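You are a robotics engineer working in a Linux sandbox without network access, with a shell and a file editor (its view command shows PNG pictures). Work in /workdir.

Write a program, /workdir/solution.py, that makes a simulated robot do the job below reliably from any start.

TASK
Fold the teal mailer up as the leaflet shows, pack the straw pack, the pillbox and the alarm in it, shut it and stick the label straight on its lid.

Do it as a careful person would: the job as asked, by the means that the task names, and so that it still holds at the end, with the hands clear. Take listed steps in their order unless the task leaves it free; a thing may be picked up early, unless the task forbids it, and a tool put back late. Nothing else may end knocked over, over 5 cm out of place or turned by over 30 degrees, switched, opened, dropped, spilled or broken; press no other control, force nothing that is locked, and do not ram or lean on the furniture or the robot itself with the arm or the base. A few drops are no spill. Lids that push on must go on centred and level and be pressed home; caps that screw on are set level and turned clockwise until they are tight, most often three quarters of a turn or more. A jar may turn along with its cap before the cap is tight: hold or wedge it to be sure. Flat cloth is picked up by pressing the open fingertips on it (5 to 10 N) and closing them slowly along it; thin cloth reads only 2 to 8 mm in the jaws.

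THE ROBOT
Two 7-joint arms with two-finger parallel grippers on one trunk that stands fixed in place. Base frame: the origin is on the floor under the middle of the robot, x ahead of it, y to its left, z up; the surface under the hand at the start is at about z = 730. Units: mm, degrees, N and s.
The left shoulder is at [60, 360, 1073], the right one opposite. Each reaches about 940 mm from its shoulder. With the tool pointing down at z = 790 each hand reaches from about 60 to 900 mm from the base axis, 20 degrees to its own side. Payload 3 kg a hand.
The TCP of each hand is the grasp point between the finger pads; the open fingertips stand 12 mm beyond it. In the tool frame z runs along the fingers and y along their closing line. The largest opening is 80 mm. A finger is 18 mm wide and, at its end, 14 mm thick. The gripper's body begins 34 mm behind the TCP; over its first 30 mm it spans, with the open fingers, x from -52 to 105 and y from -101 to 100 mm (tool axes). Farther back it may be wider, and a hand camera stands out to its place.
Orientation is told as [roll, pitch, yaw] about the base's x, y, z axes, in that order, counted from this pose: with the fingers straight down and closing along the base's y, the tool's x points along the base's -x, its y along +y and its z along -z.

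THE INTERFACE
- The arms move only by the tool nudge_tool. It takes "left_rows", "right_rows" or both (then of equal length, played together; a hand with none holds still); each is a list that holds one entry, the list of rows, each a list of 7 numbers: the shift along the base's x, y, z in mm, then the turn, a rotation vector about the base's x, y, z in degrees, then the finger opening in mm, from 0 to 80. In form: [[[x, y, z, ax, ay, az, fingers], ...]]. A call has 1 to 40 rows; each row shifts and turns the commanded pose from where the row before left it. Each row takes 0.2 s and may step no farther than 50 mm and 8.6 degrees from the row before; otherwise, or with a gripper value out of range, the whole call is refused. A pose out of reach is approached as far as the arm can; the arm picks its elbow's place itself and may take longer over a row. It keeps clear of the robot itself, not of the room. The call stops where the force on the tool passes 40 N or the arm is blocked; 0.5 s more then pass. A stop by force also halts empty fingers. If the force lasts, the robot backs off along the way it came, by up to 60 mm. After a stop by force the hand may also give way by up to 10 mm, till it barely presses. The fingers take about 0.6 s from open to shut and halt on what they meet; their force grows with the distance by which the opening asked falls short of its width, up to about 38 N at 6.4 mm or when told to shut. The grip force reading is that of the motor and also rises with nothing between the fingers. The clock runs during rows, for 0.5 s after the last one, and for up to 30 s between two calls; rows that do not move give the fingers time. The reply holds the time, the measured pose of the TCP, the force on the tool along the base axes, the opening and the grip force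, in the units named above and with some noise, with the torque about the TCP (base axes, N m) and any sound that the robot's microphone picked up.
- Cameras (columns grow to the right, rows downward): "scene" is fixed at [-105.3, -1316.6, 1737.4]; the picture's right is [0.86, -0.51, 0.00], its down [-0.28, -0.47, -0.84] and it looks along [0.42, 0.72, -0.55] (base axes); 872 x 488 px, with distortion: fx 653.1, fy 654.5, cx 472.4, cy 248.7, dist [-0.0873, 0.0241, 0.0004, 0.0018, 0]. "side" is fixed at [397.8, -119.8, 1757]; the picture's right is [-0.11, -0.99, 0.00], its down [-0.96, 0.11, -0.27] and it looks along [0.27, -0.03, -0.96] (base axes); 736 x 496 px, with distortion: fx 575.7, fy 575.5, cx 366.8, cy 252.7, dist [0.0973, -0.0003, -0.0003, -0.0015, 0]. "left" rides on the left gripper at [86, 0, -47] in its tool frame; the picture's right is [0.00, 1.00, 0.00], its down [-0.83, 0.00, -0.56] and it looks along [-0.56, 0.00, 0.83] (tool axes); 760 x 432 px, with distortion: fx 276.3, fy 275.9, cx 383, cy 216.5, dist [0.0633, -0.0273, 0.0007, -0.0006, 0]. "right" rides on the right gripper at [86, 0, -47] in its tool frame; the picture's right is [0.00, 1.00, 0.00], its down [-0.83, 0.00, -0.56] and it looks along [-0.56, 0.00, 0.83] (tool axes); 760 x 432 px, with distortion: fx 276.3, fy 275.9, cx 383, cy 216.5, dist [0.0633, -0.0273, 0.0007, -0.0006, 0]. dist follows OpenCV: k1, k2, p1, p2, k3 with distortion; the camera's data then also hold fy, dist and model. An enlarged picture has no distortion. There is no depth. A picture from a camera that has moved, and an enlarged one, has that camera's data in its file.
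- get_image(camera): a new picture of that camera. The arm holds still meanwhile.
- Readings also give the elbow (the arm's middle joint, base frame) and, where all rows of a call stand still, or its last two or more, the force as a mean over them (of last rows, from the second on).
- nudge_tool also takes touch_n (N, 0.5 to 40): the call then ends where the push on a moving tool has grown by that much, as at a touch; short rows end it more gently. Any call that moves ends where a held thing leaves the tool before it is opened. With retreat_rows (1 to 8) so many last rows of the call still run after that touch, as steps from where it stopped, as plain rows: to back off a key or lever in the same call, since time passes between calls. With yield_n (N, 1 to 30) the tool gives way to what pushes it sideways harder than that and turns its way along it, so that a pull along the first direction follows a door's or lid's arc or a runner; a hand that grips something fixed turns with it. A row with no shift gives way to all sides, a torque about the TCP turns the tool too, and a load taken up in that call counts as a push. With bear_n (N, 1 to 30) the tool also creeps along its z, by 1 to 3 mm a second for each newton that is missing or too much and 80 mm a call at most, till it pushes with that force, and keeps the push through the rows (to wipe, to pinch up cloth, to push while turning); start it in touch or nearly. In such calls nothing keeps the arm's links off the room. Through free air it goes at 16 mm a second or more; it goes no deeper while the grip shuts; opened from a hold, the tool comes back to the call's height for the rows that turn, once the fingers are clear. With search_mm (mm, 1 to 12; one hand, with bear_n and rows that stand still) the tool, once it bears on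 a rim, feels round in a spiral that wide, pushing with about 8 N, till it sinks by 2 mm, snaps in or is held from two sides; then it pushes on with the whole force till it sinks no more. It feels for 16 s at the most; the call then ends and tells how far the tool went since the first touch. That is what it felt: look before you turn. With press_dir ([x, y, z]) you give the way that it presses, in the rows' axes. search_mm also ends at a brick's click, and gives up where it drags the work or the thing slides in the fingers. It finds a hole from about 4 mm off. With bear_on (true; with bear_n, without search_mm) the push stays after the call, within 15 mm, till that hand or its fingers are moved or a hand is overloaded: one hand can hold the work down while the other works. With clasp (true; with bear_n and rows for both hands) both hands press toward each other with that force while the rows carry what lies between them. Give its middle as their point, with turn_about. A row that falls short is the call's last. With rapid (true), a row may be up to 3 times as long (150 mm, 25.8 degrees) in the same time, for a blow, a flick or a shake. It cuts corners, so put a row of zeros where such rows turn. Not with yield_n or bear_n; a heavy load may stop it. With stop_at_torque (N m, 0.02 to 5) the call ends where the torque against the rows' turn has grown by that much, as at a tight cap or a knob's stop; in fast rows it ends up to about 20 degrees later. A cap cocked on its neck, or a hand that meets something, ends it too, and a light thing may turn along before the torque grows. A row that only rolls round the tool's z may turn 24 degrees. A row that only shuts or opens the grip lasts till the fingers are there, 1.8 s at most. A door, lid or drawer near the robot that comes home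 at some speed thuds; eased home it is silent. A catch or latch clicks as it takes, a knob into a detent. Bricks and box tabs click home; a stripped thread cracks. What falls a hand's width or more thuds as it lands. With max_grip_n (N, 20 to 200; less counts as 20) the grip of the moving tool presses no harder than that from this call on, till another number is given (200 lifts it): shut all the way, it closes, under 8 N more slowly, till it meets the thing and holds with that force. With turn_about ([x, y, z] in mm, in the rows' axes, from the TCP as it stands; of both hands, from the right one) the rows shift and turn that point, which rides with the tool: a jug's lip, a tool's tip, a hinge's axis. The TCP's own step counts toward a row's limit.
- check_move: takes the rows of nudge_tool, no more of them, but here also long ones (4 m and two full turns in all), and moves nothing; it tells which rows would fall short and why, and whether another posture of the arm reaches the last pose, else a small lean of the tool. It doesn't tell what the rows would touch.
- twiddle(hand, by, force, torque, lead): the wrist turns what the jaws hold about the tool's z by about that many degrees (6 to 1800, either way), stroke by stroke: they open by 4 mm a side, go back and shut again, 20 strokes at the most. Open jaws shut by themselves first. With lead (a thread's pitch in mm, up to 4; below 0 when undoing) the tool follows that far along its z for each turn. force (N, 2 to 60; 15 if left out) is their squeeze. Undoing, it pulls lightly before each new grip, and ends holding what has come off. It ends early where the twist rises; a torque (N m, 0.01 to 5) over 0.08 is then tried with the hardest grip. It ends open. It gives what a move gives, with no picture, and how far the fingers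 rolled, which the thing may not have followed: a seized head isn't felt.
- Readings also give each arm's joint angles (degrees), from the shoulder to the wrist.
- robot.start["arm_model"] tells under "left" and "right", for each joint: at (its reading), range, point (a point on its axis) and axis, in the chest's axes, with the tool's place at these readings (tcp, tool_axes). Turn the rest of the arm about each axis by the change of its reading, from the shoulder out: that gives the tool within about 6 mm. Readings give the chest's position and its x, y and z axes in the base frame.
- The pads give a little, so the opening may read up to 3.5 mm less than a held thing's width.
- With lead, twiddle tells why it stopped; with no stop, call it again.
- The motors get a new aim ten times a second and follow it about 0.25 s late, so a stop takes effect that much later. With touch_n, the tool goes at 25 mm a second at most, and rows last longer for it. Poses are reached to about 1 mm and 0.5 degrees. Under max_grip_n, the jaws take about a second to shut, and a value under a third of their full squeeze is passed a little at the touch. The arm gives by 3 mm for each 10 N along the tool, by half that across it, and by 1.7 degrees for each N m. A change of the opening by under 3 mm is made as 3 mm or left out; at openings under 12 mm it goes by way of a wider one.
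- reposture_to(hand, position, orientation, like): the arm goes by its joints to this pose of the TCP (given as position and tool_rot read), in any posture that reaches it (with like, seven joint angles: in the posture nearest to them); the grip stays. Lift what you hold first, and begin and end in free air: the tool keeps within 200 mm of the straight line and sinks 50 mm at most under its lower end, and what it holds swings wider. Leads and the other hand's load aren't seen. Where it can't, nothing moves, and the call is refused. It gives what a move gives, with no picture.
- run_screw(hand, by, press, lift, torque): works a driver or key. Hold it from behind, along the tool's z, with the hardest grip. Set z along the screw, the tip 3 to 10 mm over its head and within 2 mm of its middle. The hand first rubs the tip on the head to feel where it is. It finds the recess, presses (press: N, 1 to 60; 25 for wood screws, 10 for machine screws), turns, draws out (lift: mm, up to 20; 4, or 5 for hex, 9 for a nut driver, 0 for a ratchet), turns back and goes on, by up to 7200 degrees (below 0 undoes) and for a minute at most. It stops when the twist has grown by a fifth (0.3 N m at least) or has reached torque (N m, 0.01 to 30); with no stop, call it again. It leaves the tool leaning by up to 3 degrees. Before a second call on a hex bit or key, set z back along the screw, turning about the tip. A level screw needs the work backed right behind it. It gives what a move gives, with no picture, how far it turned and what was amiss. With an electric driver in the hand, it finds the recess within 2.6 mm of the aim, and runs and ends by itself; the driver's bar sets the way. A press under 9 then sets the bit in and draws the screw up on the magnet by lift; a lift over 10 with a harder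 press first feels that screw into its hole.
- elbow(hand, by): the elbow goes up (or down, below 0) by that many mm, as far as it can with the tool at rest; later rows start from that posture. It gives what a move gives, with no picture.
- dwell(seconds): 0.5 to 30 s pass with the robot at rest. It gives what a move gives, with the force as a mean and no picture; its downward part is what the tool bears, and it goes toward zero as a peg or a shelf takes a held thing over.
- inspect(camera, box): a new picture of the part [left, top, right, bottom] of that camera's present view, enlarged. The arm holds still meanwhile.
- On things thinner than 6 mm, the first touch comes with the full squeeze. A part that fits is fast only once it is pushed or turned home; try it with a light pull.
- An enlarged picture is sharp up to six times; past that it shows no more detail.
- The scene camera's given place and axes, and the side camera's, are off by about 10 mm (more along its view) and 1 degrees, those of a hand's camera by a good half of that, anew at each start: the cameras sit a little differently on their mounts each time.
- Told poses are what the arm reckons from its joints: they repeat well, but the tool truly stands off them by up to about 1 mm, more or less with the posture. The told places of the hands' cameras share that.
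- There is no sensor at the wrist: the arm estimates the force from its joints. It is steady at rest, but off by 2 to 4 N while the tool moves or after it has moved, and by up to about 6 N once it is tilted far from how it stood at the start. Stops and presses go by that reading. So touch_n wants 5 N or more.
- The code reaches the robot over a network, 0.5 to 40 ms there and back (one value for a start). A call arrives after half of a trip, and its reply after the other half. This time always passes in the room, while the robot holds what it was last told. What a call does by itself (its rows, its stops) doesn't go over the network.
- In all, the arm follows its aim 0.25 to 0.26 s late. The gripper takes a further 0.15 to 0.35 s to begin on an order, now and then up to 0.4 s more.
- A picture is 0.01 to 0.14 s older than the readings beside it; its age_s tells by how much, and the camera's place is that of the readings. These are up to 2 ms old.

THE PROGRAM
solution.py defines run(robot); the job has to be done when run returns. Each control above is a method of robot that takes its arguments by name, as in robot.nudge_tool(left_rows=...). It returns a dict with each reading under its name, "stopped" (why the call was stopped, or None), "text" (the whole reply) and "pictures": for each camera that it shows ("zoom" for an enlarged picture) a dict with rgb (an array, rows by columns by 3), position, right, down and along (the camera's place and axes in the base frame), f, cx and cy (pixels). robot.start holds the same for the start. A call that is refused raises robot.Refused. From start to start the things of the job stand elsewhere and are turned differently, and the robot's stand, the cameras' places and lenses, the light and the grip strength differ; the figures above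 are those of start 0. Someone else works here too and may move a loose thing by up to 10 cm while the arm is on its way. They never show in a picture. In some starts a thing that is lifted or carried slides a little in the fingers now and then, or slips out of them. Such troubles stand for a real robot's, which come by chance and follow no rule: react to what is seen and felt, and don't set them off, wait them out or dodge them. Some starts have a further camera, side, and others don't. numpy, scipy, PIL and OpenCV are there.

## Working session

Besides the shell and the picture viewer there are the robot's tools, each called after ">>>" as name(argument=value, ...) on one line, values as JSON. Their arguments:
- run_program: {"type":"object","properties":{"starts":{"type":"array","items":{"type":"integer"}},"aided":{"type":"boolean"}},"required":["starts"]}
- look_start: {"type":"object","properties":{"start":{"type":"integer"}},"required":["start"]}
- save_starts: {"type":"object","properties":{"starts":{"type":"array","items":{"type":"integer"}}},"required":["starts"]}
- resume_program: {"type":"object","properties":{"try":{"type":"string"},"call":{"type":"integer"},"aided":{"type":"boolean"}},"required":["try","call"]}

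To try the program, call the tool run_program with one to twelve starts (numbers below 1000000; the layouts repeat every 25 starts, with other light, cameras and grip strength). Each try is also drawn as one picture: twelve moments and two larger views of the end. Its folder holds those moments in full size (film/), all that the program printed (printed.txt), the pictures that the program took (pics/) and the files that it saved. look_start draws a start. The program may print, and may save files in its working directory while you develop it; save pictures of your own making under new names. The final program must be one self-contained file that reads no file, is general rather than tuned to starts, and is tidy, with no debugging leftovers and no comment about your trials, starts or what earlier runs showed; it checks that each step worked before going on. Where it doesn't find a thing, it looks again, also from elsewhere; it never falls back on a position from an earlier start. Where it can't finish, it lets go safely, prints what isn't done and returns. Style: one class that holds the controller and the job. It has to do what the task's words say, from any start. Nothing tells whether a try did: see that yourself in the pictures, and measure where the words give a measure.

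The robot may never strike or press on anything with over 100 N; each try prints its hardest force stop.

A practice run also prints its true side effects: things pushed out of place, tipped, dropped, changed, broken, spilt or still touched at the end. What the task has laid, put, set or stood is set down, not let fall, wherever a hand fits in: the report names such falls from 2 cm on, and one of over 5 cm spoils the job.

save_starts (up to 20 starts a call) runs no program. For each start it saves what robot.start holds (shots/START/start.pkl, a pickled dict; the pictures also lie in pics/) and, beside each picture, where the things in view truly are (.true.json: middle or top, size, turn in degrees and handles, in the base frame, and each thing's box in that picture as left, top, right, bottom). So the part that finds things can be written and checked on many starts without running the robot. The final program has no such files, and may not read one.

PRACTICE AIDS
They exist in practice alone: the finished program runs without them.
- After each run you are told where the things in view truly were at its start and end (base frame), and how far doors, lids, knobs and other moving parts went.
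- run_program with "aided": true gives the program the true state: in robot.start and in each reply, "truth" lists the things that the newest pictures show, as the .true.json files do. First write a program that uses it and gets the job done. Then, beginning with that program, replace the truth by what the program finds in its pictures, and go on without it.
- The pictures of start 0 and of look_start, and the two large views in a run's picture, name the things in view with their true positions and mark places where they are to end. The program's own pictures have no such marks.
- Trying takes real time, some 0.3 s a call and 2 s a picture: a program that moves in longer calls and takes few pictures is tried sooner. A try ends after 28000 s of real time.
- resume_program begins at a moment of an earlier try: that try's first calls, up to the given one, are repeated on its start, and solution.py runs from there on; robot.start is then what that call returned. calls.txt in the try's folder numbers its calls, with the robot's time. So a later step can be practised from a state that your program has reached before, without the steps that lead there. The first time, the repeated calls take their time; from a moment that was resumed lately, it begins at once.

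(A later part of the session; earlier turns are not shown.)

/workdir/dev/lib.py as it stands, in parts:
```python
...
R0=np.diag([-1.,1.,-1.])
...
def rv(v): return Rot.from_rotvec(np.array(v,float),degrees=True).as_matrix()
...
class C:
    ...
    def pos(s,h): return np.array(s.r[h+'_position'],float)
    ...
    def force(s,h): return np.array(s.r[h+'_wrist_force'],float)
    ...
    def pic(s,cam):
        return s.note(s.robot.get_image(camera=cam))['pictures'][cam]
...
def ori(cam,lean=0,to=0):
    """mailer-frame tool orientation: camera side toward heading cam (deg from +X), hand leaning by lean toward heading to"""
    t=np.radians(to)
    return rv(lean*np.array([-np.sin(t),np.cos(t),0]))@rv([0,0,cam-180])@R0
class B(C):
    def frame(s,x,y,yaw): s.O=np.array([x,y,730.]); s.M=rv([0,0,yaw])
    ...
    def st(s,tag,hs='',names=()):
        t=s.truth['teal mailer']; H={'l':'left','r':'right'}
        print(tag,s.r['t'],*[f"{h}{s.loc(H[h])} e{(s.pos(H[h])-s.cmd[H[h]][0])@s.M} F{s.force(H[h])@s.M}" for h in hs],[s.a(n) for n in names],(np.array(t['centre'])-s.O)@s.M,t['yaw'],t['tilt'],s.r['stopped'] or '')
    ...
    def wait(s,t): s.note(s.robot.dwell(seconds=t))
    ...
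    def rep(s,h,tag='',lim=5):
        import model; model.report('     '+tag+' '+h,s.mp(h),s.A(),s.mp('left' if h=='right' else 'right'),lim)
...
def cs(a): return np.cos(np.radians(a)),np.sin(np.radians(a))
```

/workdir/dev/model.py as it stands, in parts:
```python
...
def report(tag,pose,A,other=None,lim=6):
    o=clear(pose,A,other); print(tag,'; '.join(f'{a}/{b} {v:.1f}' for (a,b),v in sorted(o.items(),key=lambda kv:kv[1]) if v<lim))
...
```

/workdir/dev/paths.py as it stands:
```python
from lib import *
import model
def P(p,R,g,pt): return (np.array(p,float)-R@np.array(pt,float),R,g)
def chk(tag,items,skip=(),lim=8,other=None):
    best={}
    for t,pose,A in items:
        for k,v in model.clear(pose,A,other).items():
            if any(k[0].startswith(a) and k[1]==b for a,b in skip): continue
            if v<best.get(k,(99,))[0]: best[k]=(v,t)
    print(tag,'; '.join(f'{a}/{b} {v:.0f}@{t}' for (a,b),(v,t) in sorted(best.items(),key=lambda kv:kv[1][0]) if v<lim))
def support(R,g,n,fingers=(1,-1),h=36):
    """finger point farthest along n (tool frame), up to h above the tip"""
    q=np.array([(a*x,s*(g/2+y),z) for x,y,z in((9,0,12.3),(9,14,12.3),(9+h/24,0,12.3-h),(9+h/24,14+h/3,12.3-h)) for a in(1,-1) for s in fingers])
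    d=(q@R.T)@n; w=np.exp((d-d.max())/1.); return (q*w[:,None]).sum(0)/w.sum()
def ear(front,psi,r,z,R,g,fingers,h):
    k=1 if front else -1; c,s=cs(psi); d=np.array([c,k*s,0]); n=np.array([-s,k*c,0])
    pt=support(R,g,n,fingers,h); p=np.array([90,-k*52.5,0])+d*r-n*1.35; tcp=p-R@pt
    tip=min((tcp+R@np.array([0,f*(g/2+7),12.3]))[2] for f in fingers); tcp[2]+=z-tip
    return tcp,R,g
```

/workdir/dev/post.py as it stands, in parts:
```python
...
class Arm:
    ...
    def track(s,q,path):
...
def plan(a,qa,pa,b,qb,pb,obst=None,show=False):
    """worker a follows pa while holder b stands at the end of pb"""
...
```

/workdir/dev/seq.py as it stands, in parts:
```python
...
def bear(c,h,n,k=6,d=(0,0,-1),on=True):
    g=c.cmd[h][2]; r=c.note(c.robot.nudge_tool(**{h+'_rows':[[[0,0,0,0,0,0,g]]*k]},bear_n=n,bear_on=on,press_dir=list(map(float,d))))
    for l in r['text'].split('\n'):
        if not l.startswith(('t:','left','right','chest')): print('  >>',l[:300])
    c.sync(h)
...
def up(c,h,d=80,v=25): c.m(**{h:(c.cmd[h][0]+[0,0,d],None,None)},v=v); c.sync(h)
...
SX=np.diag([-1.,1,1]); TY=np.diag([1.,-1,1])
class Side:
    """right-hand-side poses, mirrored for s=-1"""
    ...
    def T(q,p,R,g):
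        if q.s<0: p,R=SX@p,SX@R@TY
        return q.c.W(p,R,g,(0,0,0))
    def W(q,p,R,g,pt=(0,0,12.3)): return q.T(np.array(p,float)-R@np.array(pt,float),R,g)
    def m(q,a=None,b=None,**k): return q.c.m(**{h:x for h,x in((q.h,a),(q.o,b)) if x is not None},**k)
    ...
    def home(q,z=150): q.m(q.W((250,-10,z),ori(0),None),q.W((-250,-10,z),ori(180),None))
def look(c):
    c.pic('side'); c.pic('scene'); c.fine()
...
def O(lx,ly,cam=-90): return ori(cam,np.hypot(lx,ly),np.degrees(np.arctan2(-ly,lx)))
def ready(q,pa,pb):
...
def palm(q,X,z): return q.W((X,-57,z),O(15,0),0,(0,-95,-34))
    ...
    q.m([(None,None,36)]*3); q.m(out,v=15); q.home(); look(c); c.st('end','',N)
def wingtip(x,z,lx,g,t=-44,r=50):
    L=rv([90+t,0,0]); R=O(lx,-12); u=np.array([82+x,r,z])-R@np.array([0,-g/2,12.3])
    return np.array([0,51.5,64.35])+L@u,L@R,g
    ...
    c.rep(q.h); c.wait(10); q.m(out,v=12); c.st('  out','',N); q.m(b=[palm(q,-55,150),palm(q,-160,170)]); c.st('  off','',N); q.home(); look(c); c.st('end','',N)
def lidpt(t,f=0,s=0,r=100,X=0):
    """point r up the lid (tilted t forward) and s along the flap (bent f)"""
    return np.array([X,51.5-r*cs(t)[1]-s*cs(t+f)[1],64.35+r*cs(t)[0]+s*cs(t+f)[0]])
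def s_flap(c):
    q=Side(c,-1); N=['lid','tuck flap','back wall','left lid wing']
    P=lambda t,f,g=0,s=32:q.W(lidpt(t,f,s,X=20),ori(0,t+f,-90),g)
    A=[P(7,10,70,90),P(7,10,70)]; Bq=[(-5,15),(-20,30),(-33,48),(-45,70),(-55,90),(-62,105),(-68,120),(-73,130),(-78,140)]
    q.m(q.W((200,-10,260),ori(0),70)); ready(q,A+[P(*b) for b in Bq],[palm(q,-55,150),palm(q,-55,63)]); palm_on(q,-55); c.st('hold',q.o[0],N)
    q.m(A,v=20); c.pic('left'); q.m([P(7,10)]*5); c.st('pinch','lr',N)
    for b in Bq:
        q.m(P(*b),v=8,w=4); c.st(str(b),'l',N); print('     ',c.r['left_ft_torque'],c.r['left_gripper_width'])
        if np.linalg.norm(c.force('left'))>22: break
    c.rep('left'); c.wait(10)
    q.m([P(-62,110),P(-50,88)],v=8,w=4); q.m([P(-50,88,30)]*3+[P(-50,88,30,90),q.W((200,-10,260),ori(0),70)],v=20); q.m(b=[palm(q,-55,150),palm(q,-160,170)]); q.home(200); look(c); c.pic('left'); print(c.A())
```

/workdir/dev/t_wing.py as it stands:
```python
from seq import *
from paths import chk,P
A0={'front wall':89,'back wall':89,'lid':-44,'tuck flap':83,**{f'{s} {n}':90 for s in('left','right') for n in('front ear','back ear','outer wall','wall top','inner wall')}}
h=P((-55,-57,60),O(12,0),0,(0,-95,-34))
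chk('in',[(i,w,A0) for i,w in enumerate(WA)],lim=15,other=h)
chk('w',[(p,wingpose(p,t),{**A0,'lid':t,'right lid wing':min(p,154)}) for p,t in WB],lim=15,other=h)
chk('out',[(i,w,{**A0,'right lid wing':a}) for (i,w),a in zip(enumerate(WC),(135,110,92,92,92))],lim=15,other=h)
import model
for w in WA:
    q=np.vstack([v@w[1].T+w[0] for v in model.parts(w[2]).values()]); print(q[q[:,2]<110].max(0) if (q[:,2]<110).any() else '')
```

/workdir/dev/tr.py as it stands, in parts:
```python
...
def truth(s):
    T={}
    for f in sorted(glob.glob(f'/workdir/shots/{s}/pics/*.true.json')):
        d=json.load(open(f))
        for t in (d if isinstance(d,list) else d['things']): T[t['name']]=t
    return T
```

```bash
cd /workdir
python - <<'E'
s=open('dev/seq.py').read()
s=s.replace("Bq=[(-5,15),(-20,30),(-33,48),(-45,70),(-55,90),(-62,105),(-68,120),(-73,130),(-78,140)]","Bq=[(-5,15),(-20,30),(-35,48),(-52,70),(-68,90),(-80,105),(-90,120),(-96,132),(-101,143)]")
s=s.replace("P=lambda t,f,g=0,s=32:","P=lambda t,f,g=0,s=35:")
s=s.replace("q.m([P(-62,110),P(-50,88)],v=8,w=4); q.m([P(-50,88,30)]*3+[P(-50,88,30,90),q.W((200,-10,260),ori(0),70)],v=20); q.m(b=[palm(q,-55,150),palm(q,-160,170)]);",
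"q.m([P(-80,112),P(-62,88)],v=8,w=4); c.st('back','lr',N); q.m([P(-62,88,30)]*3+[P(-62,88,30,100)],v=20); c.st('out','',N); q.m(q.W((200,-10,260),ori(0),70)); c.st('away','',N); q.m(b=[palm(q,-55,150),palm(q,-160,170)]); c.st('off','',N);")
s=s.replace("q.m(P(*b),v=8,w=4); c.st(str(b),'l',N); print('     ',c.r['left_ft_torque'],c.r['left_gripper_width'])","q.m(P(*b),v=8,w=4)\n        if b[0]<-85: c.st(str(b),'l',N)")
a=s.index("def wingtip"); b=s.index("def lidpt")
s=s[:a]+'''T0=-58
def wingtip(x,z,lx,g,t=0,r=45):
    L=rv([90+T0+t,0,0]); R=O(lx,-14); u=np.array([82+x,r,z])-R@np.array([0,-g/2,12.3])
    return np.array([0,51.5,64.35])+L@u,L@R,g
def wingpose(p,t=0):
    lx=np.interp(p,[50,110],[25,10]); c_,s_=cs(p); e=np.array([c_,s_]); k=np.array(cs(lx))[::-1] if p<90-lx else e
    x,z=54*e-12*k+1.35*np.array([s_,-c_]); return wingtip(x,z,lx,np.interp(p,[30,90],[80,40]),t)
WA=[wingtip(66,70,25,80),wingtip(60,-22,25,80),wingtip(49,-22,25,80)]
WB=[(0,0),(20,3),(40,3),(60,3),(80,2),(100,0),(120,-3),(135,-6),(150,-10),(165,-13)]
WC=[wingpose(135,-5),wingpose(110,-2),wingpose(85),wingtip(16,44,15,40),wingtip(25,100,15,40)]
def clamp(q,z,g): return q.W((-66-(z-38)*.25,-51.5,z),ori(180,18,180),g)
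def s_wing(c,s):
    q=Side(c,s); N=[q.n+'lid wing','lid']
    A=[q.T(*w) for w in WA]; Bq=[q.T(*wingpose(*w)) for w in WB]; out=[q.T(*w) for w in WC]
    ready(q,A+Bq+out,[clamp(q,150,30),clamp(q,38,30)]); q.m(b=[clamp(q,130,30),clamp(q,38,30)],v=25); q.m(b=[clamp(q,38,0)]*4); c.st('hold',q.o[0],N)
    q.m(A,v=20)
    for P in(Bq[:2],Bq[2:6],Bq[6:]): q.m(P,v=6,w=5); c.st('  wing',q.h[0],N)
    c.rep(q.h); c.rep(q.o); c.wait(10); q.m(out,v=12); c.st('  out','',N); q.m(b=[clamp(q,38,30)]*4+[clamp(q,150,30)]); c.st('  off','',N); q.home(); look(c); c.st('end','',N)
def s_pack(c):
    q=Side(c,-1); q.m(b=q.W((-300,-10,200),ori(180),None)); z=2.7
    for n,w,h in(('straw pack',36,16),('pillbox',32,16),('alarm',40,15)):
        t=c.truth[n]; print(t); yaw=(t['yaw']+180)%180-180
        if yaw<-170: yaw+=180
        P=lambda z,g:(np.array([*t['centre'][:2],730+z+12.3]),rv([0,0,yaw])@R0,g)
        c.m(left=[P(120,70),P(h-8,70)],v=30); c.m(left=[P(h-8,0)]*5); print('grip',c.r['left_gripper_width'],c.r['left_grasp_force'],c.pos('left')); c.m(left=P(150,0),v=25); c.wait(1); print('weight',c.force('left'))
        lean=10 if z<30 else 6; R=ori(180,lean,-90); zt=max(z+8+w/2*cs(lean)[1]+1,27); W=lambda Y,z,g:c.W((0,Y,z),R,g)
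        c.m(left=[W(-40,170,0),W(-15,95,0),W(2,zt+25,0)],v=25); c.m(left=W(2,zt,0),v=5); c.st('down','l',['lid']); c.rep('left')
        c.m(left=[W(2,zt,w+6)]*4); c.m(left=[W(2,zt+25,w+6),W(-15,95,w+6),W(-40,170,w+6)],v=15); c.pic('left'); c.st('up','',['lid']); print(c.truth[n]); z+=h
    q.home(200); look(c)
'''+s[b:]
open('dev/seq.py','w').write(s)
E
cd dev; sed -i "s/'lid':-44/'lid':T0/; s/'lid':t,/'lid':T0+t,/; s/^h=.*/h=P((-66,-51.5,38),ori(180,18,180),3,(0,0,12.3)); import model; model.report('clamp',(h[0],h[1],30),{**A0,'left lid wing':90},lim=15)/" t_wing.py; python t_wing.py; python - <<'E'
from seq import *
from paths import chk,P
import json
print([t for t in json.load(open('/workdir/shots/6/pics/'+[f for f in __import__('os').listdir('/workdir/shots/6/pics') if 'side.true' in f][0])) if t['name'] in('alarm','label','straw pack')])
A0={'front wall':89,'back wall':89,'lid':T0,'tuck flap':85,**{f'{s} {n}':90 for s in('left','right') for n in('front ear','back ear','outer wall','wall top','inner wall','lid wing')}}
for lean,zt,w in((10,27,36),(10,30.5,32),(6,46,40)):
    chk('pack',[((Y,z),P((0,Y,z),ori(180,lean,-90),w+6,(0,0,12.3)),A0) for Y,z in((-40,170),(-27,130),(-15,95),(-6,70),(2,zt+25),(2,zt))],lim=12)
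E
```

```text
clamp f+/left inner wall -0.1; f+/left wall top 0.7; body/left lid wing 1.2; f+/left front ear 4.5; f+/left outer wall 6.2; body/left wall top 11.5; body/left outer wall 12.4; f-/front wall 12.6; f-/left outer wall 13.5; body/back wall 13.8; f+/front wall 14.0; f-/left front ear 14.1; body/front wall 14.3; body/left inner wall 14.5; body/lid 14.8
in f-/right lid wing 4@2; f+/lid 7@2
w f-/right lid wing -6@165; nbox/tuck flap 1@165; f-/lid 6@165; f+/lid 13@165
out f-/right lid wing -2@0; nbox/tuck flap 11@0

[223.6 115.  108.3]
[212.6 115.  108.3]Traceback (most recent call last):
  File "<stdin>", line 4, in <module>
TypeError: string indices must be integers, not 'str'
```

```bash
cd /workdir/dev; python - <<'E'
import json,glob
print(open(glob.glob('/workdir/shots/6/pics/*side.true.json')[0]).read()[:1500])
import pickle; D=pickle.load(open('/workdir/shots/6/start.pkl','rb')); print(D['arm_model']['right']['range'])
E
cat > off.py <<'E'
from seq import *
from paths import chk,P
import post,pickle,model
D=pickle.load(open('/workdir/shots/6/start.pkl','rb')); L,Rr=post.Arm(D,'left'),post.Arm(D,'right'); M=rv([0,0,-90]); T=(0,0,12.3)
def oplan(pa,pb,x=490,y=0,ob=None,z=150):
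    W=lambda ps:[(np.array([x,y,730])+M@p,M@R) for p,R,g in ps]
    qr=Rr.track(np.array([Rr.at]),W([P((250,-10,z),ori(0),0,T)]))[-1,0]; ql=L.track(np.array([L.at]),W([P((-250,-10,z),ori(180),0,T)]))[-1,0]
    if ob is not None: ob=np.array([x,y,730])+np.array(ob)@M.T
    return post.plan(Rr,qr,W(pa),L,ql,W(pb),ob)[2]
TRAY={'front wall':89,'back wall':89,**{f'{s} {n}':90 for s in('left','right') for n in('front ear','back ear','outer wall','wall top','inner wall')}}
E
python - <<'E'
from off import *
import seq
A0={**TRAY,'lid':T0,'tuck flap':85}
for X,le in((-52,0),(-50,8),(-58,0)):
    h=P((X,-51.5,38),ori(180,le,180),3,T); model.report('clamp',(h[0],h[1],30),{**A0,'left lid wing':92},lim=12)
    chk('w',[(p,wingpose(p,t),{**A0,'lid':T0+t,'right lid wing':min(p,154)}) for p,t in WB],lim=15,other=h)
    for y in(0,-120,100): print(y,oplan(WA+[wingpose(*w) for w in WB]+WC,[h],y=y))
A0={**A0,'left lid wing':90,'right lid wing':90}
for lean,zt,w in((10,27,36),(10,30.5,32),(6,46,40)):
    chk('pack',[((Y,z),P((0,Y,z),ori(180,lean,-90),w+6,(0,0,12.3)),A0) for Y,z in((-40,170),(-27,130),(-15,95),(-6,70),(2,zt+25),(2,zt))],lim=12)
E
```

```text
{"time_s": 0.0, "things": [{"name": "teal mailer", "centre": [420.0, -37.0, 731.0], "size": [186.0, 103.0, 3.0], "yaw": -94.0, "tilt": 0, "foot_top_z": [730.0, 733.0], "box": [345, 195, 430, 267]}, {"name": "straw pack", "centre": [598.0, 343.0, 738.0], "size": [130.0, 36.0, 16.0], "yaw": -98.0, "tilt": 0, "foot_top_z": [730.0, 746.0], "box": [462, 351, 522, 405]}, {"name": "teal mailer inside", "top": [424.0, -38.0, 733.0], "size": [142.0, 76.0], "yaw": -94.0}, {"name": "pillbox", "centre": [693.0, 340.0, 738.0], "size": [119.0, 32.0, 16.0], "yaw": 52.0, "tilt": 0, "foot_top_z": [730.0, 746.0], "box": [452, 385, 489, 447]}, {"name": "alarm",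 "centre": [385.0, 362.0, 737.0], "size": [62.0, 40.0, 15.0], "yaw": -114.0, "tilt": 0, "foot_top_z": [730.0, 745.0], "box": [526, 288, 556, 318]}, {"name": "label", "centre": [622.0, -354.0, 805.0], "size": [55.0, 80.0, 0.0], "yaw": -68.0, "tilt": 0, "foot_top_z": [805.0, 806.0], "box": [212, 200, 245, 236]}, {"name": "teal mailer left inner wall", "centre": [432.0, 156.0, 731.0], "handles": [[433.0, 179.0, 731.0]], "moves": "turns", "axis": [1.0, -0.06, 0.0], "pivot": [430.0, 125.0, 731.0], "now": -0.0, "shut_open": [90.0, 0.0], "box": [430, 252, 473, 296]}, {"name": "teal mailer back wall", "centre": [503.0, -43.0, 731.0], "moves": "turns", "axis": [-0.06, -1.0, 0.0], "pivot": [471.0, -41.0, 731.0], "now": -0.0, "shut_open": [90.0, 0.0], "box": [331, 226, 405, 286]}, {"name": "teal mailer right back ear", "centre": [494.0, -155.0, 731.
[[-164.0, 164.0], [-99.0, 99.0], [-164.0, 164.0], [6.0, 174.0], [-164.0, 164.0], [-33.0, 179.0], [-209.0, 119.0]]
clamp body/left lid wing 7.0
w f-/right lid wing -6@165; nbox/tuck flap 1@165; f-/lid 6@165; body/other body 8@135; f+/lid 13@165
0 j3 81,8 gap -40 lim 24,24 obst 99,99 j5 -1..25 j6min -9
-120 j3 -90,10 gap -2 lim 3,32 obst 99,99 j5 -59..-23 j6min -4
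100 j3 83,7 gap 49 lim 33,20 obst 99,99 j5 -70..-45 j6min -0
clamp body/left lid wing 1.3
w f-/right lid wing -6@165; nbox/tuck flap 1@165; f-/lid 6@165; body/other body 8@135; f+/lid 13@165
0 j3 81,8 gap -6 lim 24,24 obst 99,99 j5 -1..25 j6min -9
-120 j3 -90,10 gap 32 lim 3,32 obst 99,99 j5 -59..-23 j6min -4
100 j3 81,15 gap 65 lim 27,20 obst 99,99 j5 -51..-28 j6min -6
clamp body/left lid wing 1.8
w f-/right lid wing -6@165; nbox/tuck flap 1@165; f-/lid 6@165; body/other body 8@135; f+/lid 13@165
0 j3 81,8 gap -34 lim 24,24 obst 99,99 j5 -1..25 j6min -9
-120 j3 -90,10 gap 4 lim 3,32 obst 99,99 j5 -59..-23 j6min -4
100 j3 83,7 gap 54 lim 33,20 obst 99,99 j5 -70..-45 j6min -0
pack f-/front wall -0@(2, 27); body/front wall 0@(2, 27); body/lid 2@(2, 27); f+/back wall 10@(2, 27); f+/lid 11@(2, 27)
pack f-/front wall 2@(2, 30.5); body/front wall 4@(2, 30.5); body/lid 4@(2, 30.5)
pack f-/front wall 6@(2, 46); f+/back wall 9@(2, 46); body/lid 9@(2, 46); f+/lid 9@(2, 46)
```

```bash
cd /workdir/dev; python - <<'E'
from off import *
A0={**TRAY,'lid':T0,'tuck flap':85}
def tip(x,z,lx,g,t,ly,r=45):
    L=rv([90+T0+t,0,0]); R=O(lx,ly); u=np.array([82+x,r,z])-R@np.array([0,-g/2,12.3]); return np.array([0,51.5,64.35])+L@u,L@R,g
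def pose(p,t,l0,l1,ly):
    lx=np.interp(p,[0,60],[l0,l1]); c_,s_=cs(p); e=np.array([c_,s_]); k=np.array(cs(lx))[::-1] if p<90-lx else e
    x,z=54*e-12*k+1.35*np.array([s_,-c_]); return tip(x,z,lx,np.interp(p,[30,90],[80,40]),t,ly)
H={'vert':P((-52,-51.5,38),ori(180,0,180),3,T),'palm':P((-55,-57,60),O(12,0),0,(0,-95,-34)),'side':P((-90,-25,38),O(-15,0),9,T),'lean':P((-50,-51.5,38),ori(180,15,180),3,T)}
for l0,l1,ly in((25,42,-14),(25,42,-30),(35,45,-30),(25,42,-45)):
    W=[tip(66,70,l0,80,0,ly),tip(60,-22,l0,80,0,ly)]+[pose(p,t,l0,l1,ly) for p,t in WB]
    print(l0,l1,ly); chk('  w',[(p,pose(p,t,l0,l1,ly),{**A0,'lid':T0+t,'right lid wing':min(p,154)}) for p,t in WB],lim=10)
    for k,h in H.items(): print('  ',k,*['| '+oplan(W,[h],y=y).replace(' obst 99,99','') for y in(0,-120,80)])
model.report('side',(H['side'][0],H['side'][1],36),{**A0,'left lid wing':92},lim=12)
E
```

```text
25 42 -14
  w f-/right lid wing -8@165; nbox/tuck flap -1@165; f-/lid 1@165
   vert | j3 -21,8 gap 60 lim 24,24 j5 -0..98 j6min 15 | j3 9,10 gap 65 lim 21,32 j5 1..84 j6min 13 | j3 45,9 gap 63 lim 22,21 j5 -7..26 j6min -11
   palm | j3 30,8 gap 92 lim 24,23 j5 0..61 j6min -7 | j3 9,10 gap 116 lim 21,32 j5 1..84 j6min 13 | j3 20,9 gap 93 lim 23,19 j5 -2..49 j6min -10
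   side | j3 30,16 gap 85 lim 24,24 j5 0..61 j6min -7 | j3 9,10 gap 133 lim 21,32 j5 1..84 j6min 13 | j3 12,26 gap 63 lim 24,22 j5 -1..64 j6min -9
   lean | j3 30,16 gap 104 lim 24,24 j5 0..61 j6min -7 | j3 9,10 gap 127 lim 21,32 j5 1..84 j6min 13 | j3 20,17 gap 65 lim 23,20 j5 -2..49 j6min -10
25 42 -30
  w f-/right lid wing -8@165; nbox/tuck flap -6@165; f-/lid 1@165; body/tuck flap 9@165
   vert | j3 13,8 gap 65 lim 24,24 j5 0..59 j6min 24 | j3 9,10 gap 69 lim 21,32 j5 1..56 j6min 29 | j3 12,9 gap 68 lim 29,21 j5 -1..58 j6min 21
   palm | j3 13,8 gap 115 lim 24,23 j5 0..59 j6min 24 | j3 9,10 gap 116 lim 21,32 j5 1..56 j6min 29 | j3 12,9 gap 120 lim 29,19 j5 -1..58 j6min 21
   side | j3 13,16 gap 113 lim 24,24 j5 0..59 j6min 24 | j3 9,10 gap 152 lim 21,32 j5 1..56 j6min 29 | j3 12,9 gap 76 lim 29,22 j5 -1..58 j6min 21
   lean | j3 13,16 gap 126 lim 24,24 j5 0..59 j6min 24 | j3 9,10 gap 125 lim 21,32 j5 1..56 j6min 29 | j3 12,17 gap 109 lim 29,20 j5 -1..58 j6min 21
35 45 -30
  w f-/right lid wing -8@165; nbox/tuck flap -6@165; f-/lid 0@165; body/tuck flap 9@165
   vert | j3 13,8 gap 109 lim 24,24 j5 0..64 j6min 30 | j3 9,10 gap 117 lim 21,32 j5 1..58 j6min 30 | j3 12,9 gap 106 lim 29,21 j5 -1..65 j6min 27
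   palm | j3 13,8 gap 158 lim 24,23 j5 0..64 j6min 30 | j3 9,10 gap 163 lim 21,32 j5 1..58 j6min 30 | j3 12,9 gap 156 lim 29,19 j5 -1..65 j6min 27
   side | j3 13,16 gap 159 lim 24,24 j5 0..64 j6min 30 | j3 9,10 gap 169 lim 21,32 j5 1..58 j6min 30 | j3 12,9 gap 117 lim 29,22 j5 -1..65 j6min 27
   lean | j3 13,16 gap 167 lim 24,24 j5 0..64 j6min 30 | j3 9,10 gap 168 lim 21,32 j5 1..58 j6min 30 | j3 12,17 gap 151 lim 29,20 j5 -1..65 j6min 27
25 42 -45
  w body/tuck flap -11@165; f-/right lid wing -9@165; nbox/tuck flap -1@135; f-/lid -1@165; f+/tuck flap 1@0; body/lid 8@165; body/right lid wing 8@165; f+/lid 9@0
   vert | j3 13,8 gap 102 lim 24,24 j5 0..44 j6min 30 | j3 9,10 gap 103 lim 21,32 j5 1..40 j6min 30 | j3 12,9 gap 103 lim 29,21 j5 -1..45 j6min 32
   palm | j3 13,8 gap 148 lim 24,23 j5 0..44 j6min 30 | j3 9,10 gap 147 lim 21,32 j5 1..40 j6min 30 | j3 12,9 gap 151 lim 29,19 j5 -1..45 j6min 32
   side | j3 13,16 gap 153 lim 24,24 j5 0..44 j6min 30 | j3 9,10 gap 165 lim 21,32 j5 1..40 j6min 30 | j3 12,9 gap 118 lim 29,22 j5 -1..45 j6min 32
   lean | j3 13,16 gap 156 lim 24,24 j5 0..44 j6min 30 | j3 9,10 gap 154 lim 21,32 j5 1..40 j6min 30 | j3 12,17 gap 146 lim 29,20 j5 -1..45 j6min 32
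side f-/left inner wall 7.4; f-/left wall top 8.8; f-/left front ear 10.7; f+/left outer wall 11.0
```

```bash
cd /workdir; python - <<'E'
s=open('dev/seq.py').read()
a=s.index("def wingtip"); b=s.index("def s_wing")
s=s[:a]+'''def wingtip(x,z,lx,g,t=0,r=42):
    L=rv([90+T0+t,0,0]); R=O(lx,-28); u=np.array([82+x,r,z])-R@np.array([0,-g/2,12.3])
    return np.array([0,51.5,64.35])+L@u,L@R,g
def wingpose(p,t=0):
    lx=np.interp(p,[0,60],[32,43]); c_,s_=cs(p); e=np.array([c_,s_]); k=np.array(cs(lx))[::-1] if p<90-lx else e
    x,z=54*e-12*k+np.interp(p,[120,160],[1.35,7])*np.array([s_,-c_]); return wingtip(x,z,lx,np.interp(p,[30,90],[80,40]),t,np.interp(p,[60,130],[42,34]))
WA=[wingtip(66,70,32,80),wingtip(58,-22,32,80),wingtip(47,-22,32,80)]
WB=[(0,0),(20,3),(40,3),(60,3),(80,2),(100,0),(120,-3),(135,-6),(150,-10),(165,-13)]
WC=[wingpose(135,-5),wingpose(110,-2),wingpose(85),wingtip(16,44,43,40),wingtip(60,90,35,40)]
def clamp(q,z,g): return q.W((-50,-51.5,z),ori(180),g)
'''+s[b:]
s=s.replace("ready(q,A+Bq+out,[clamp(q,150,30),clamp(q,38,30)]); q.m(b=[clamp(q,130,30)","ready(q,A+Bq+out,[clamp(q,150,30),clamp(q,38,30)]); q.m(b=[q.W((-130,-75,170),ori(180),30),clamp(q,130,30)")
open('dev/seq.py','w').write(s)
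E
cd dev; sed -i "s/^h=.*/h=P((-50,-51.5,38),ori(180),3,(0,0,12.3)); import model/" t_wing.py; python t_wing.py; cd ..
cat > solution.py <<'E'
import sys,time; sys.path.insert(0,'/workdir/dev')
from seq import *
def run(robot):
    c=B(robot); c.frame(480,-1,-90)
    try:
        look(c); s_flap(c); s_wing(c,1); s_wing(c,-1); print(c.A()); s_pack(c)
    except Abort: c.pic('scene')
E
```

```text
in f-/right lid wing 4@2; f+/lid 10@1; body/right lid wing 12@2
w f-/right lid wing -6@165; nbox/tuck flap -5@165; f-/lid 4@165
out f-/right lid wing -2@0; nbox/tuck flap 1@0; f-/lid 11@0

[225.2 127.4 108.8]
[214.2 127.4 108.8]
```

```bash
cd /workdir; python - <<'E'
s=open('dev/seq.py').read()
s=s.replace("def wingtip(x,z,lx,g,t=0,r=42):\n    L=rv([90+T0+t,0,0]); R=O(lx,-28)","def wingtip(x,z,lx,g,t=0,r=42,ly=-28):\n    L=rv([90+T0+t,0,0]); R=O(lx,ly)")
s=s.replace("np.interp(p,[60,130],[42,34]))","np.interp(p,[60,130],[42,37]),np.interp(p,[100,160],[-28,-14]))")
open('dev/seq.py','w').write(s)
E
cd dev; python t_wing.py
```

```text
in f-/right lid wing 4@2; f+/lid 10@1; body/right lid wing 12@2
w f-/right lid wing -5@165; f-/lid 5@165; nbox/tuck flap 7@165
out f-/right lid wing -1@0; nbox/tuck flap 9@0; f-/lid 11@0

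[225.2 127.4 108.8]
[214.2 127.4 108.8]
```

>>> resume_program(try="047_start6", call=211, aided=true)

```text
start 6: the program ran to its end; ended at 677 s after 87 calls; force stops 0; side effects: none; picture: runs/052_start6/film.png
truly, at the start (base frame, mm): teal mailer middle [420.0, -37.0, 731.0], turned -94.0 degrees; straw pack middle [598.0, 343.0, 738.0], turned -98.0 degrees; teal mailer inside top [424.0, -38.0, 733.0], turned -94.0 degrees; pillbox middle [693.0, 340.0, 738.0], turned 52.0 degrees; alarm middle [385.0, 362.0, 737.0], turned -114.0 degrees; label middle [622.0, -354.0, 805.0], turned -68.0 degrees; teal mailer left inner wall middle [432.0, 156.0, 731.0], turned to -0.0 degrees (shut 90.0, open 0.0); teal mailer back wall middle [503.0, -43.0, 731.0], turned to -0.0 degrees (shut 90.0, open 0.0); teal mailer right back ear middle [494.0, -155.0, 731.0], turned to 0.0 degrees (shut 90.0, open 0.0); teal mailer left wall top middle [430.0, 122.0, 731.0], turned to -0.0 degrees (shut 90.0, open 0.0); teal mailer right outer wall middle [412.0, -162.0, 731.0], turned to -0.0 degrees (shut 90.0, open 0.0); teal mailer lid middle [584.0, -48.0, 731.0], turned to -0.0 degrees (shut 90.0, open 0.0); teal mailer right lid wing middle [577.0, -153.0, 731.0], turned to 0.0 degrees (shut 90.0, open 0.0); teal mailer left outer wall middle [428.0, 87.0, 731.0], turned to -0.0 degrees (shut 90.0, open 0.0); teal mailer right wall top middle [410.0, -197.0, 731.0], turned to -0.0 degrees (shut 90.0, open 0.0); teal mailer front wall middle [337.0, -32.0, 731.0], turned to 0.0 degrees (shut 90.0, open 0.0)
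truly, at the end (base frame, mm): teal mailer middle [495.0, -11.0, 731.0], turned -91.0 degrees; straw pack middle [500.0, -10.0, 741.0], turned -91.0 degrees; teal mailer inside top [499.0, -11.0, 733.0], turned -91.0 degrees; pillbox middle [500.0, -10.0, 757.0], turned 88.0 degrees; alarm middle [427.0, 399.0, 737.0], turned -112.0 degrees; label middle [622.0, -354.0, 805.0], turned -68.0 degrees; teal mailer right wall top middle [494.0, -101.0, 795.0], turned to 90.4 degrees (shut 90.0, open 0.0); teal mailer left wall top middle [496.0, 80.0, 795.0], turned to 89.2 degrees (shut 90.0, open 0.0); teal mailer left lid wing middle [582.0, 68.0, 838.0], turned to 96.2 degrees (shut 90.0, open 0.0); teal mailer right lid wing middle [580.0, -89.0, 838.0], turned to 100.2 degrees (shut 90.0, open 0.0); teal mailer right outer wall middle [494.0, -104.0, 763.0], turned to 89.6 degrees (shut 90.0, open 0.0); teal mailer left outer wall middle [496.0, 83.0, 763.0], turned to 89.6 degrees (shut 90.0, open 0.0); teal mailer right front ear middle [465.0, -100.0, 762.0], turned to 89.4 degrees (shut 90.0, open 0.0); teal mailer right inner wall middle [494.0, -97.0, 764.0], turned to 88.9 degrees (shut 90.0, open 0.0); teal mailer left front ear middle [467.0, 80.0, 762.0], turned to 89.4 degrees (shut 90.0, open 0.0); teal mailer left inner wall middle [496.0, 76.0, 764.0], turned to 90.2 degrees (shut 90.0, open 0.0)
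truly, parts that move: teal mailer left inner wall turns from 90 (shut) to 0 (open) degrees: -0 at the start, -0 to 90.2 on the way, 90.2 at the end; teal mailer back wall turns from 90 (shut) to 0 (open) degrees: -0 at the start, -0 to 90 on the way, 89.3 at the end; teal mailer right back ear turns from 90 (shut) to 0 (open) degrees: 0 at the start, 0 to 89.4 on the way, 89.4 at the end; teal mailer left wall top turns from 90 (shut) to 0 (open) degrees: -0 at the start, -0 to 89.9 on the way, 89.2 at the end; teal mailer right outer wall turns from 90 (shut) to 0 (open) degrees: -0 at the start, -0 to 89.6 on the way, 89.6 at the end; teal mailer lid turns from 90 (shut) to 0 (open) degrees: -0 at the start, -100.9 to 8.1 on the way, -61.3 at the end; teal mailer right lid wing turns from 90 (shut) to 0 (open) degrees: 0 at the start, -0.9 to 167.8 on the way, 100.2 at the end; teal mailer left outer wall turns from 90 (shut) to 0 (open) degrees: -0 at the start, -0 to 89.6 on the way, 89.6 at the end
 [-0.2 -0.6  2. ] -91.0 0 
  wing 589.2 l[-93.1  74.3 115.8] e[ 0.5  0.8 -0.4] F[-1.8 -1.7  2.6] [88.1, -60.5] [-0.2 -0.6  2. ] -91.0 0 
  wing 591.7 l[-60.7  58.9 132.7] e[ 0.6  0.2 -0.5] F[-2.1 -1.5  2. ] [103.1, -60.2] [-0.2 -0.6  2. ] -91.0 0 
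  wing 594.0 l[-28.5  78.2 106.3] e[ 0.2  0.2 -0.1] F[-2.9 -0.5  3.4] [168.2, -71.9] [ 0.8 -0.6  2. ] -91.0 0 
      left f+/left lid wing 0.1; nbox/tuck flap 4.1; f+/lid 4.9
      right f-/front wall -0.0; f+/front wall 0.3
  out 608.1 [96.2, -75.2] [-0.2 -0.6  2. ] -91.0 0 
  off 610.4 [96.2, -75.2] [-0.2 -0.6  1. ] -91.0 0 
end 613.1 [96.2, -75.2] [-0.4  0.4  1. ] -91.0 0 
{'right lid wing': 100.2, 'right wall top': 90.5, 'left lid wing': 96.2, 'left wall top': 89.3, 'right outer wall': 89.6, 'right inner wall': 88.9, 'right back ear': 89.4, 'left outer wall': 89.6, 'left inner wall': 90.1, 'tuck flap': 85.3, 'lid': -75.2, 'back wall': 89.2, 'front wall': 90.0, 'right front ear': 89.4, 'left back ear': 89.4}
{'name': 'straw pack', 'centre': [598.0, 343.0, 738.0], 'size': [130.0, 36.0, 16.0], 'yaw': -98.0, 'tilt': 0, 'foot_top_z': [730.0, 746.0]}
grip 34.3 38.7 [599.1 342.9 749.9]
weight [-1.6  0.7  0.8]
down 628.5 l[-0.8  3.4 27. ] e[-0.8  1.4 -0. ] F[-1.1 -0.2  2.9] [-61.6] [-0.4  0.4  1. ] -91.0 0 
      left body/front wall 0.4; body/lid 2.8; f-/front wall 3.2
up 633.2 [-61.3] [ 0.6 -0.6  1. ] -91.0 0 
{'name': 'straw pack', 'centre': [500.0, -10.0, 741.0], 'size': [130.0, 36.0, 16.0], 'yaw': -91.0, 'tilt': 0, 'foot_top_z': [733.0, 749.0]}
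{'name': 'pillbox', 'centre': [693.0, 340.0, 738.0], 'size': [119.0, 32.0, 16.0], 'yaw': 52.0, 'tilt': 0, 'foot_top_z': [730.0, 746.0]}
grip 31.0 40.1 [694.5 340.2 749.2]
weight [-1.3  1.1  1.2]
down 649.9 l[-0.7  3.7 29.6] e[-0.6  1.6 -0.9] F[-1.1 -1.3  0.2] [-61.3] [ 0.6 -0.6  1. ] -91.0 0 
      left body/front wall 2.5
up 654.4 [-61.3] [ 0.6 -0.6  1. ] -91.0 0 
{'name': 'pillbox', 'centre': [500.0, -10.0, 757.0], 'size': [119.0, 32.0, 16.0], 'yaw': 88.0, 'tilt': 0, 'foot_top_z': [749.0, 765.0]}
{'name': 'alarm', 'centre': [385.0, 362.0, 737.0], 'size': [62.0, 40.0, 15.0], 'yaw': -114.0, 'tilt': 0, 'foot_top_z': [730.0, 745.0]}
grip 0.0 31.2 [385.5 362.8 749.5]
weight [-1.5 -0.3  0.4]
down 670.5 l[-1.2  1.9 45.2] e[-1.2 -0.1 -0.6] F[-1.5 -1.4  1.1] [-61.3] [ 0.6 -0.6  1. ] -91.0 0 
      left 
up 674.9 [-61.3] [ 0.6 -0.6  1. ] -91.0 0 
{'name': 'alarm', 'centre': [427.0, 399.0, 737.0], 'size': [62.0, 40.0, 15.0], 'yaw': -112.0, 'tilt': 0, 'foot_top_z': [730.0, 745.0]}
```

```bash
cd /workdir
python - <<'E'
s=open('dev/seq.py').read()
s=s.replace("def s_pack(c):","def s_pack(c,skip=0):").replace("        t=c.truth[n]; print(t);","        skip-=1\n        if skip>=0: z+=h; continue\n        c.pic('side'); t=c.truth[n];")
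s+='''
def face(t,f,s,r,X):
    """point on the outer face of the lid (s=0) or of the flap"""
    a=t+f if s else t; return lidpt(t,f,s,r,X)+1.35*np.array([0,cs(a)[0],cs(a)[1]])
def rear(t,lean,s1,g,X):
    R=ori(180,lean,-90); k=np.sign(R[1,1])
    if t<lean: p=face(t,0,0,101,X)-s1*np.array([0,-cs(lean)[1],cs(lean)[0]])
    else: p=face(t,0,0,100-s1,X)
    return p-R@np.array([0,k*g/2,12.3]),R,g
def vee(t,f,X,s1=38,s2=34):
    a,b=face(t,0,0,100-s1,X),face(t,f,s2,100,X); d=a-b; R=ori(180,np.degrees(np.arctan2(d[2],d[1])),-90)
    return (a+b)/2-R[:,2]*12.3,R,float(np.linalg.norm(d))
XW=15
def closepath():
    R=ori(180,-40,-90); p,_,_=rear(-70,-40,14,80,XW)
    A=[(p+[0,10,130],R,80),(p+[0,10,20],R,80),(p,R,80)]
    Bq=[rear(t,l,s1,80,XW) for t,l,s1 in((-60,-40,14),(-45,-35,14),(-30,-27,14),(-15,-18,16),(0,-11,22),(15,-4,30),(28,3,36),(40,8,38))]
    V=[vee(t,115,XW) for t in(42,48,55,62)]; g=V[0][2]
    E=[rear(t,l,s1,g,XW) for t,l,s1 in((64,18,34),(67,5,30),(72,-8,28),(80,-12,28),(88,-12,28))]
    return A,Bq,V,E
def nbox(q,z,Y=0): return q.W((85.5,Y,z),ori(0),0,(-52,0,-45))
def s_close(c):
    q=Side(c,1); N=['lid','tuck flap','left lid wing','right lid wing']; A,Bq,V,E=[[q.T(*w) for w in P] for P in closepath()]
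    q.m([nbox(q,180),nbox(q,80)],v=25); q.m([nbox(q,z) for z in(76,72,69,66.5,64.5,62.5)],v=5); bear(c,'right',20); c.st('hold','r',N)
    c.m(left=[c.W((-180,20,240),ori(180),80)]+A,v=25); c.pic('left'); c.st('start','l',N)
    for P in(Bq[:2],Bq[2:4],Bq[4:6],Bq[6:]): c.m(left=P,v=7,w=4); c.st('lift','lr',N)
    c.m(left=(V[0][0],V[0][1],80),v=6,w=4); c.st('shift','l',N); c.m(left=[V[0]]*4); c.pic('left'); c.st('squeeze','lr',N)
    for w in V[1:]+E: c.m(left=w,v=4,w=4); c.st('in','l',N)
    bear(c,'left',12,10,on=False); c.st('pressed','l',N); c.wait(5); up(c,'left',10,3); c.st('up','l',N); up(c,'left',100); up(c,'right',100); q.home(200); look(c); c.pic('left'); print(c.A())
'''
open('dev/seq.py','w').write(s)
E
cd dev; python - <<'E'
from off import *
A,Bq,V,E=closepath(); A0={**TRAY,'left lid wing':96,'right lid wing':96}; h=P((85.5,0,65.7),ori(0),0,(-52,0,-45))
S=lambda t,f:{**A0,'lid':t,'tuck flap':f}
print(V[0][2],[np.degrees(np.arctan2(v[1][1,2],-v[1][2,2])).round() for v in V])
chk('A',[(i,w,S(-61,85)) for i,w in enumerate(A)],lim=12,other=h)
chk('B',[(t,w,S(t,85)) for t,w in zip((-60,-45,-30,-15,0,15,28,40),Bq)],lim=12,other=h)
chk('V',[(t,w,S(t,115)) for t,w in zip((42,48,55,62),V)],lim=12,other=h)
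chk('E',[(t,w,S(t,f)) for t,f,w in zip((64,67,72,80,88),(108,107,104,98,92),E)],lim=12,other=h)
chk('h',[(t,h,S(t,85)) for t in range(-60,60,10)],lim=12)
mir=lambda w:(SX@w[0],SX@w[1]@TY,w[2])
for y in(0,-120,80): print(oplan([mir(w) for w in A+Bq+V+E],[mir(h)],y=-y,z=240))
E
cd ..; grep get_image runs/052_start6/calls.txt | tail -5
cat > solution.py <<'E'
import sys,time; sys.path.insert(0,'/workdir/dev')
from seq import *
def run(robot):
    c=B(robot); c.frame(480,-1,-90)
    try:
        look(c); s_pack(c,2); s_close(c)
    except Abort: c.pic('scene')
E
```

```text
41.1014122509921 [np.float64(5.0), np.float64(11.0), np.float64(18.0), np.float64(25.0)]
A body/tuck flap -1@2; f+/lid 7@1; f+/tuck flap 8@1; nbox/tuck flap 10@2
B f+/lid -3@-30; f+/tuck flap -2@-30; body/tuck flap 7@-60; f-/tuck flap 10@40
V f+/lid -1@42; f-/tuck flap 1@62; f-/front wall 6@62
E f+/lid -3@88; f-/tuck flap 3@64; f-/front wall 11@88
h nbox/right wall top -0@-60; nbox/right inner wall 1@-60; nbox/right outer wall 1@-60; nbox/right lid wing 2@40; nbox/lid 3@40; wrist/right lid wing 8@40; f+/table 8@-60; f-/table 8@-60; wrist/lid 9@40; nbox/right front ear 9@-60; nbox/right back ear 9@-60
j3 9,21 gap 25 lim 27,27 obst 99,99 j5 -55..7 j6min 11
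j3 4,34 gap 25 lim 10,22 obst 99,99 j5 -65..12 j6min 34
j3 -7,12 gap 25 lim 25,32 obst 99,99 j5 -52..13 j6min -1
277 633.2 s get_image
286 654.4 s get_image
295 675.0 s get_image
297 676.9 s get_image
298 676.9 s get_image
```

```bash
cd /workdir; sed -i 's/R=ori(180,-40,-90); p,_,_=rear(-70,-40,14,80,XW)/p,R,_=rear(-67,-43,13,80,XW)/; s/def nbox(q,z,Y=0): return q.W((85.5,Y,z)/def nbox(q,z,Y=-15): return q.W((86.5,Y,z)/' dev/seq.py
```

```text
(no output)
```

>>> resume_program(try="052_start6", call=296, aided=true)

```text
start 6: the program ran to its end; ended at 708 s after 21 calls; force stops 0; side effects: kit box right side is still touched; kit box right roll is still touched; picture: runs/053_start6/film.png
truly, at the start (base frame, mm): teal mailer middle [420.0, -37.0, 731.0], turned -94.0 degrees; straw pack middle [598.0, 343.0, 738.0], turned -98.0 degrees; teal mailer inside top [424.0, -38.0, 733.0], turned -94.0 degrees; pillbox middle [693.0, 340.0, 738.0], turned 52.0 degrees; alarm middle [385.0, 362.0, 737.0], turned -114.0 degrees; label middle [622.0, -354.0, 805.0], turned -68.0 degrees; teal mailer left inner wall middle [432.0, 156.0, 731.0], turned to -0.0 degrees (shut 90.0, open 0.0); teal mailer back wall middle [503.0, -43.0, 731.0], turned to -0.0 degrees (shut 90.0, open 0.0); teal mailer right back ear middle [494.0, -155.0, 731.0], turned to 0.0 degrees (shut 90.0, open 0.0); teal mailer left wall top middle [430.0, 122.0, 731.0], turned to -0.0 degrees (shut 90.0, open 0.0); teal mailer right outer wall middle [412.0, -162.0, 731.0], turned to -0.0 degrees (shut 90.0, open 0.0); teal mailer lid middle [584.0, -48.0, 731.0], turned to -0.0 degrees (shut 90.0, open 0.0); teal mailer right lid wing middle [577.0, -153.0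, 731.0], turned to 0.0 degrees (shut 90.0, open 0.0); teal mailer left outer wall middle [428.0, 87.0, 731.0], turned to -0.0 degrees (shut 90.0, open 0.0); teal mailer right wall top middle [410.0, -197.0, 731.0], turned to -0.0 degrees (shut 90.0, open 0.0); teal mailer front wall middle [337.0, -32.0, 731.0], turned to 0.0 degrees (shut 90.0, open 0.0)
truly, at the end (base frame, mm): teal mailer middle [495.0, -11.0, 731.0], turned -91.0 degrees; straw pack middle [500.0, -10.0, 741.0], turned -91.0 degrees; teal mailer inside top [499.0, -11.0, 733.0], turned -91.0 degrees; pillbox middle [500.0, -10.0, 757.0], turned 89.0 degrees; alarm middle [497.0, -11.0, 772.0], turned -90.0 degrees; label middle [622.0, -354.0, 805.0], turned -68.0 degrees; teal mailer right outer wall middle [495.0, -104.0, 763.0], turned to 89.6 degrees (shut 90.0, open 0.0); teal mailer right front ear middle [466.0, -100.0, 762.0], turned to 89.5 degrees (shut 90.0, open 0.0); teal mailer right inner wall middle [495.0, -97.0, 763.0], turned to 85.4 degrees (shut 90.0, open 0.0); teal mailer right back ear middle [524.0, -101.0, 762.0], turned to 89.4 degrees (shut 90.0, open 0.0); teal mailer right wall top middle [495.0, -101.0, 794.0], turned to 93.9 degrees (shut 90.0, open 0.0); teal mailer tuck flap middle [624.0, -12.0, 867.0], turned to 85.3 degrees (shut 90.0, open 0.0); teal mailer front wall middle [444.0, -10.0, 763.0], turned to 90.0 degrees (shut 90.0, open 0.0); teal mailer right lid wing middle [580.0, -89.0, 838.0], turned to 100.2 degrees (shut 90.0, open 0.0); teal mailer back wall middle [547.0, -11.0, 763.0], turned to 89.3 degrees (shut 90.0, open 0.0); teal mailer lid middle [592.0, -11.0, 818.0], turned to -61.3 degrees (shut 90.0, open 0.0)
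truly, parts that move: teal mailer left inner wall turns from 90 (shut) to 0 (open) degrees: -0 at the start, -0 to 90.2 on the way, 90.2 at the end; teal mailer back wall turns from 90 (shut) to 0 (open) degrees: -0 at the start, -0 to 90 on the way, 89.3 at the end; teal mailer right back ear turns from 90 (shut) to 0 (open) degrees: 0 at the start, 0 to 89.6 on the way, 89.4 at the end; teal mailer left wall top turns from 90 (shut) to 0 (open) degrees: -0 at the start, -0 to 89.9 on the way, 89.2 at the end; teal mailer right outer wall turns from 90 (shut) to 0 (open) degrees: -0 at the start, -0 to 90.1 on the way, 89.6 at the end; teal mailer lid turns from 90 (shut) to 0 (open) degrees: -0 at the start, -100.9 to 8.1 on the way, -61.3 at the end; teal mailer right lid wing turns from 90 (shut) to 0 (open) degrees: 0 at the start, -0.9 to 167.8 on the way, 100.2 at the end; teal mailer left outer wall turns from 90 (shut) to 0 (open) degrees: -0 at the start, -0 to 89.6 on the way, 89.6 at the end
grip 38.9 41.0 [427.  399.2 749.2]
weight [-0.8  0.2 -0.3]
down 692.6 l[ 1.   2.8 46. ] e[1.  0.8 0.2] F[-0.9 -1.4  1. ] [-61.3] [0.3 0.  1. ] -91.0 0 
      left 
up 696.7 [-61.3] [0.3 0.  1. ] -91.0 0 
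{'name': 'alarm', 'centre': [497.0, -11.0, 772.0], 'size': [62.0, 40.0, 15.0], 'yaw': -90.0, 'tilt': 0, 'foot_top_z': [765.0, 780.0]}
hold 704.6 r[136.8 -14.4   5.1] e[0. 0. 0.] F[ 0.5 -4.  18.9] [-61.3, 85.3, 96.2, 100.2] [ 0.4 -0.2  1. ] -91.0 0 
SHORT left  row 13 (row 13: the arm is stretched; short by 19.0 mm and 4.0 degrees)
```

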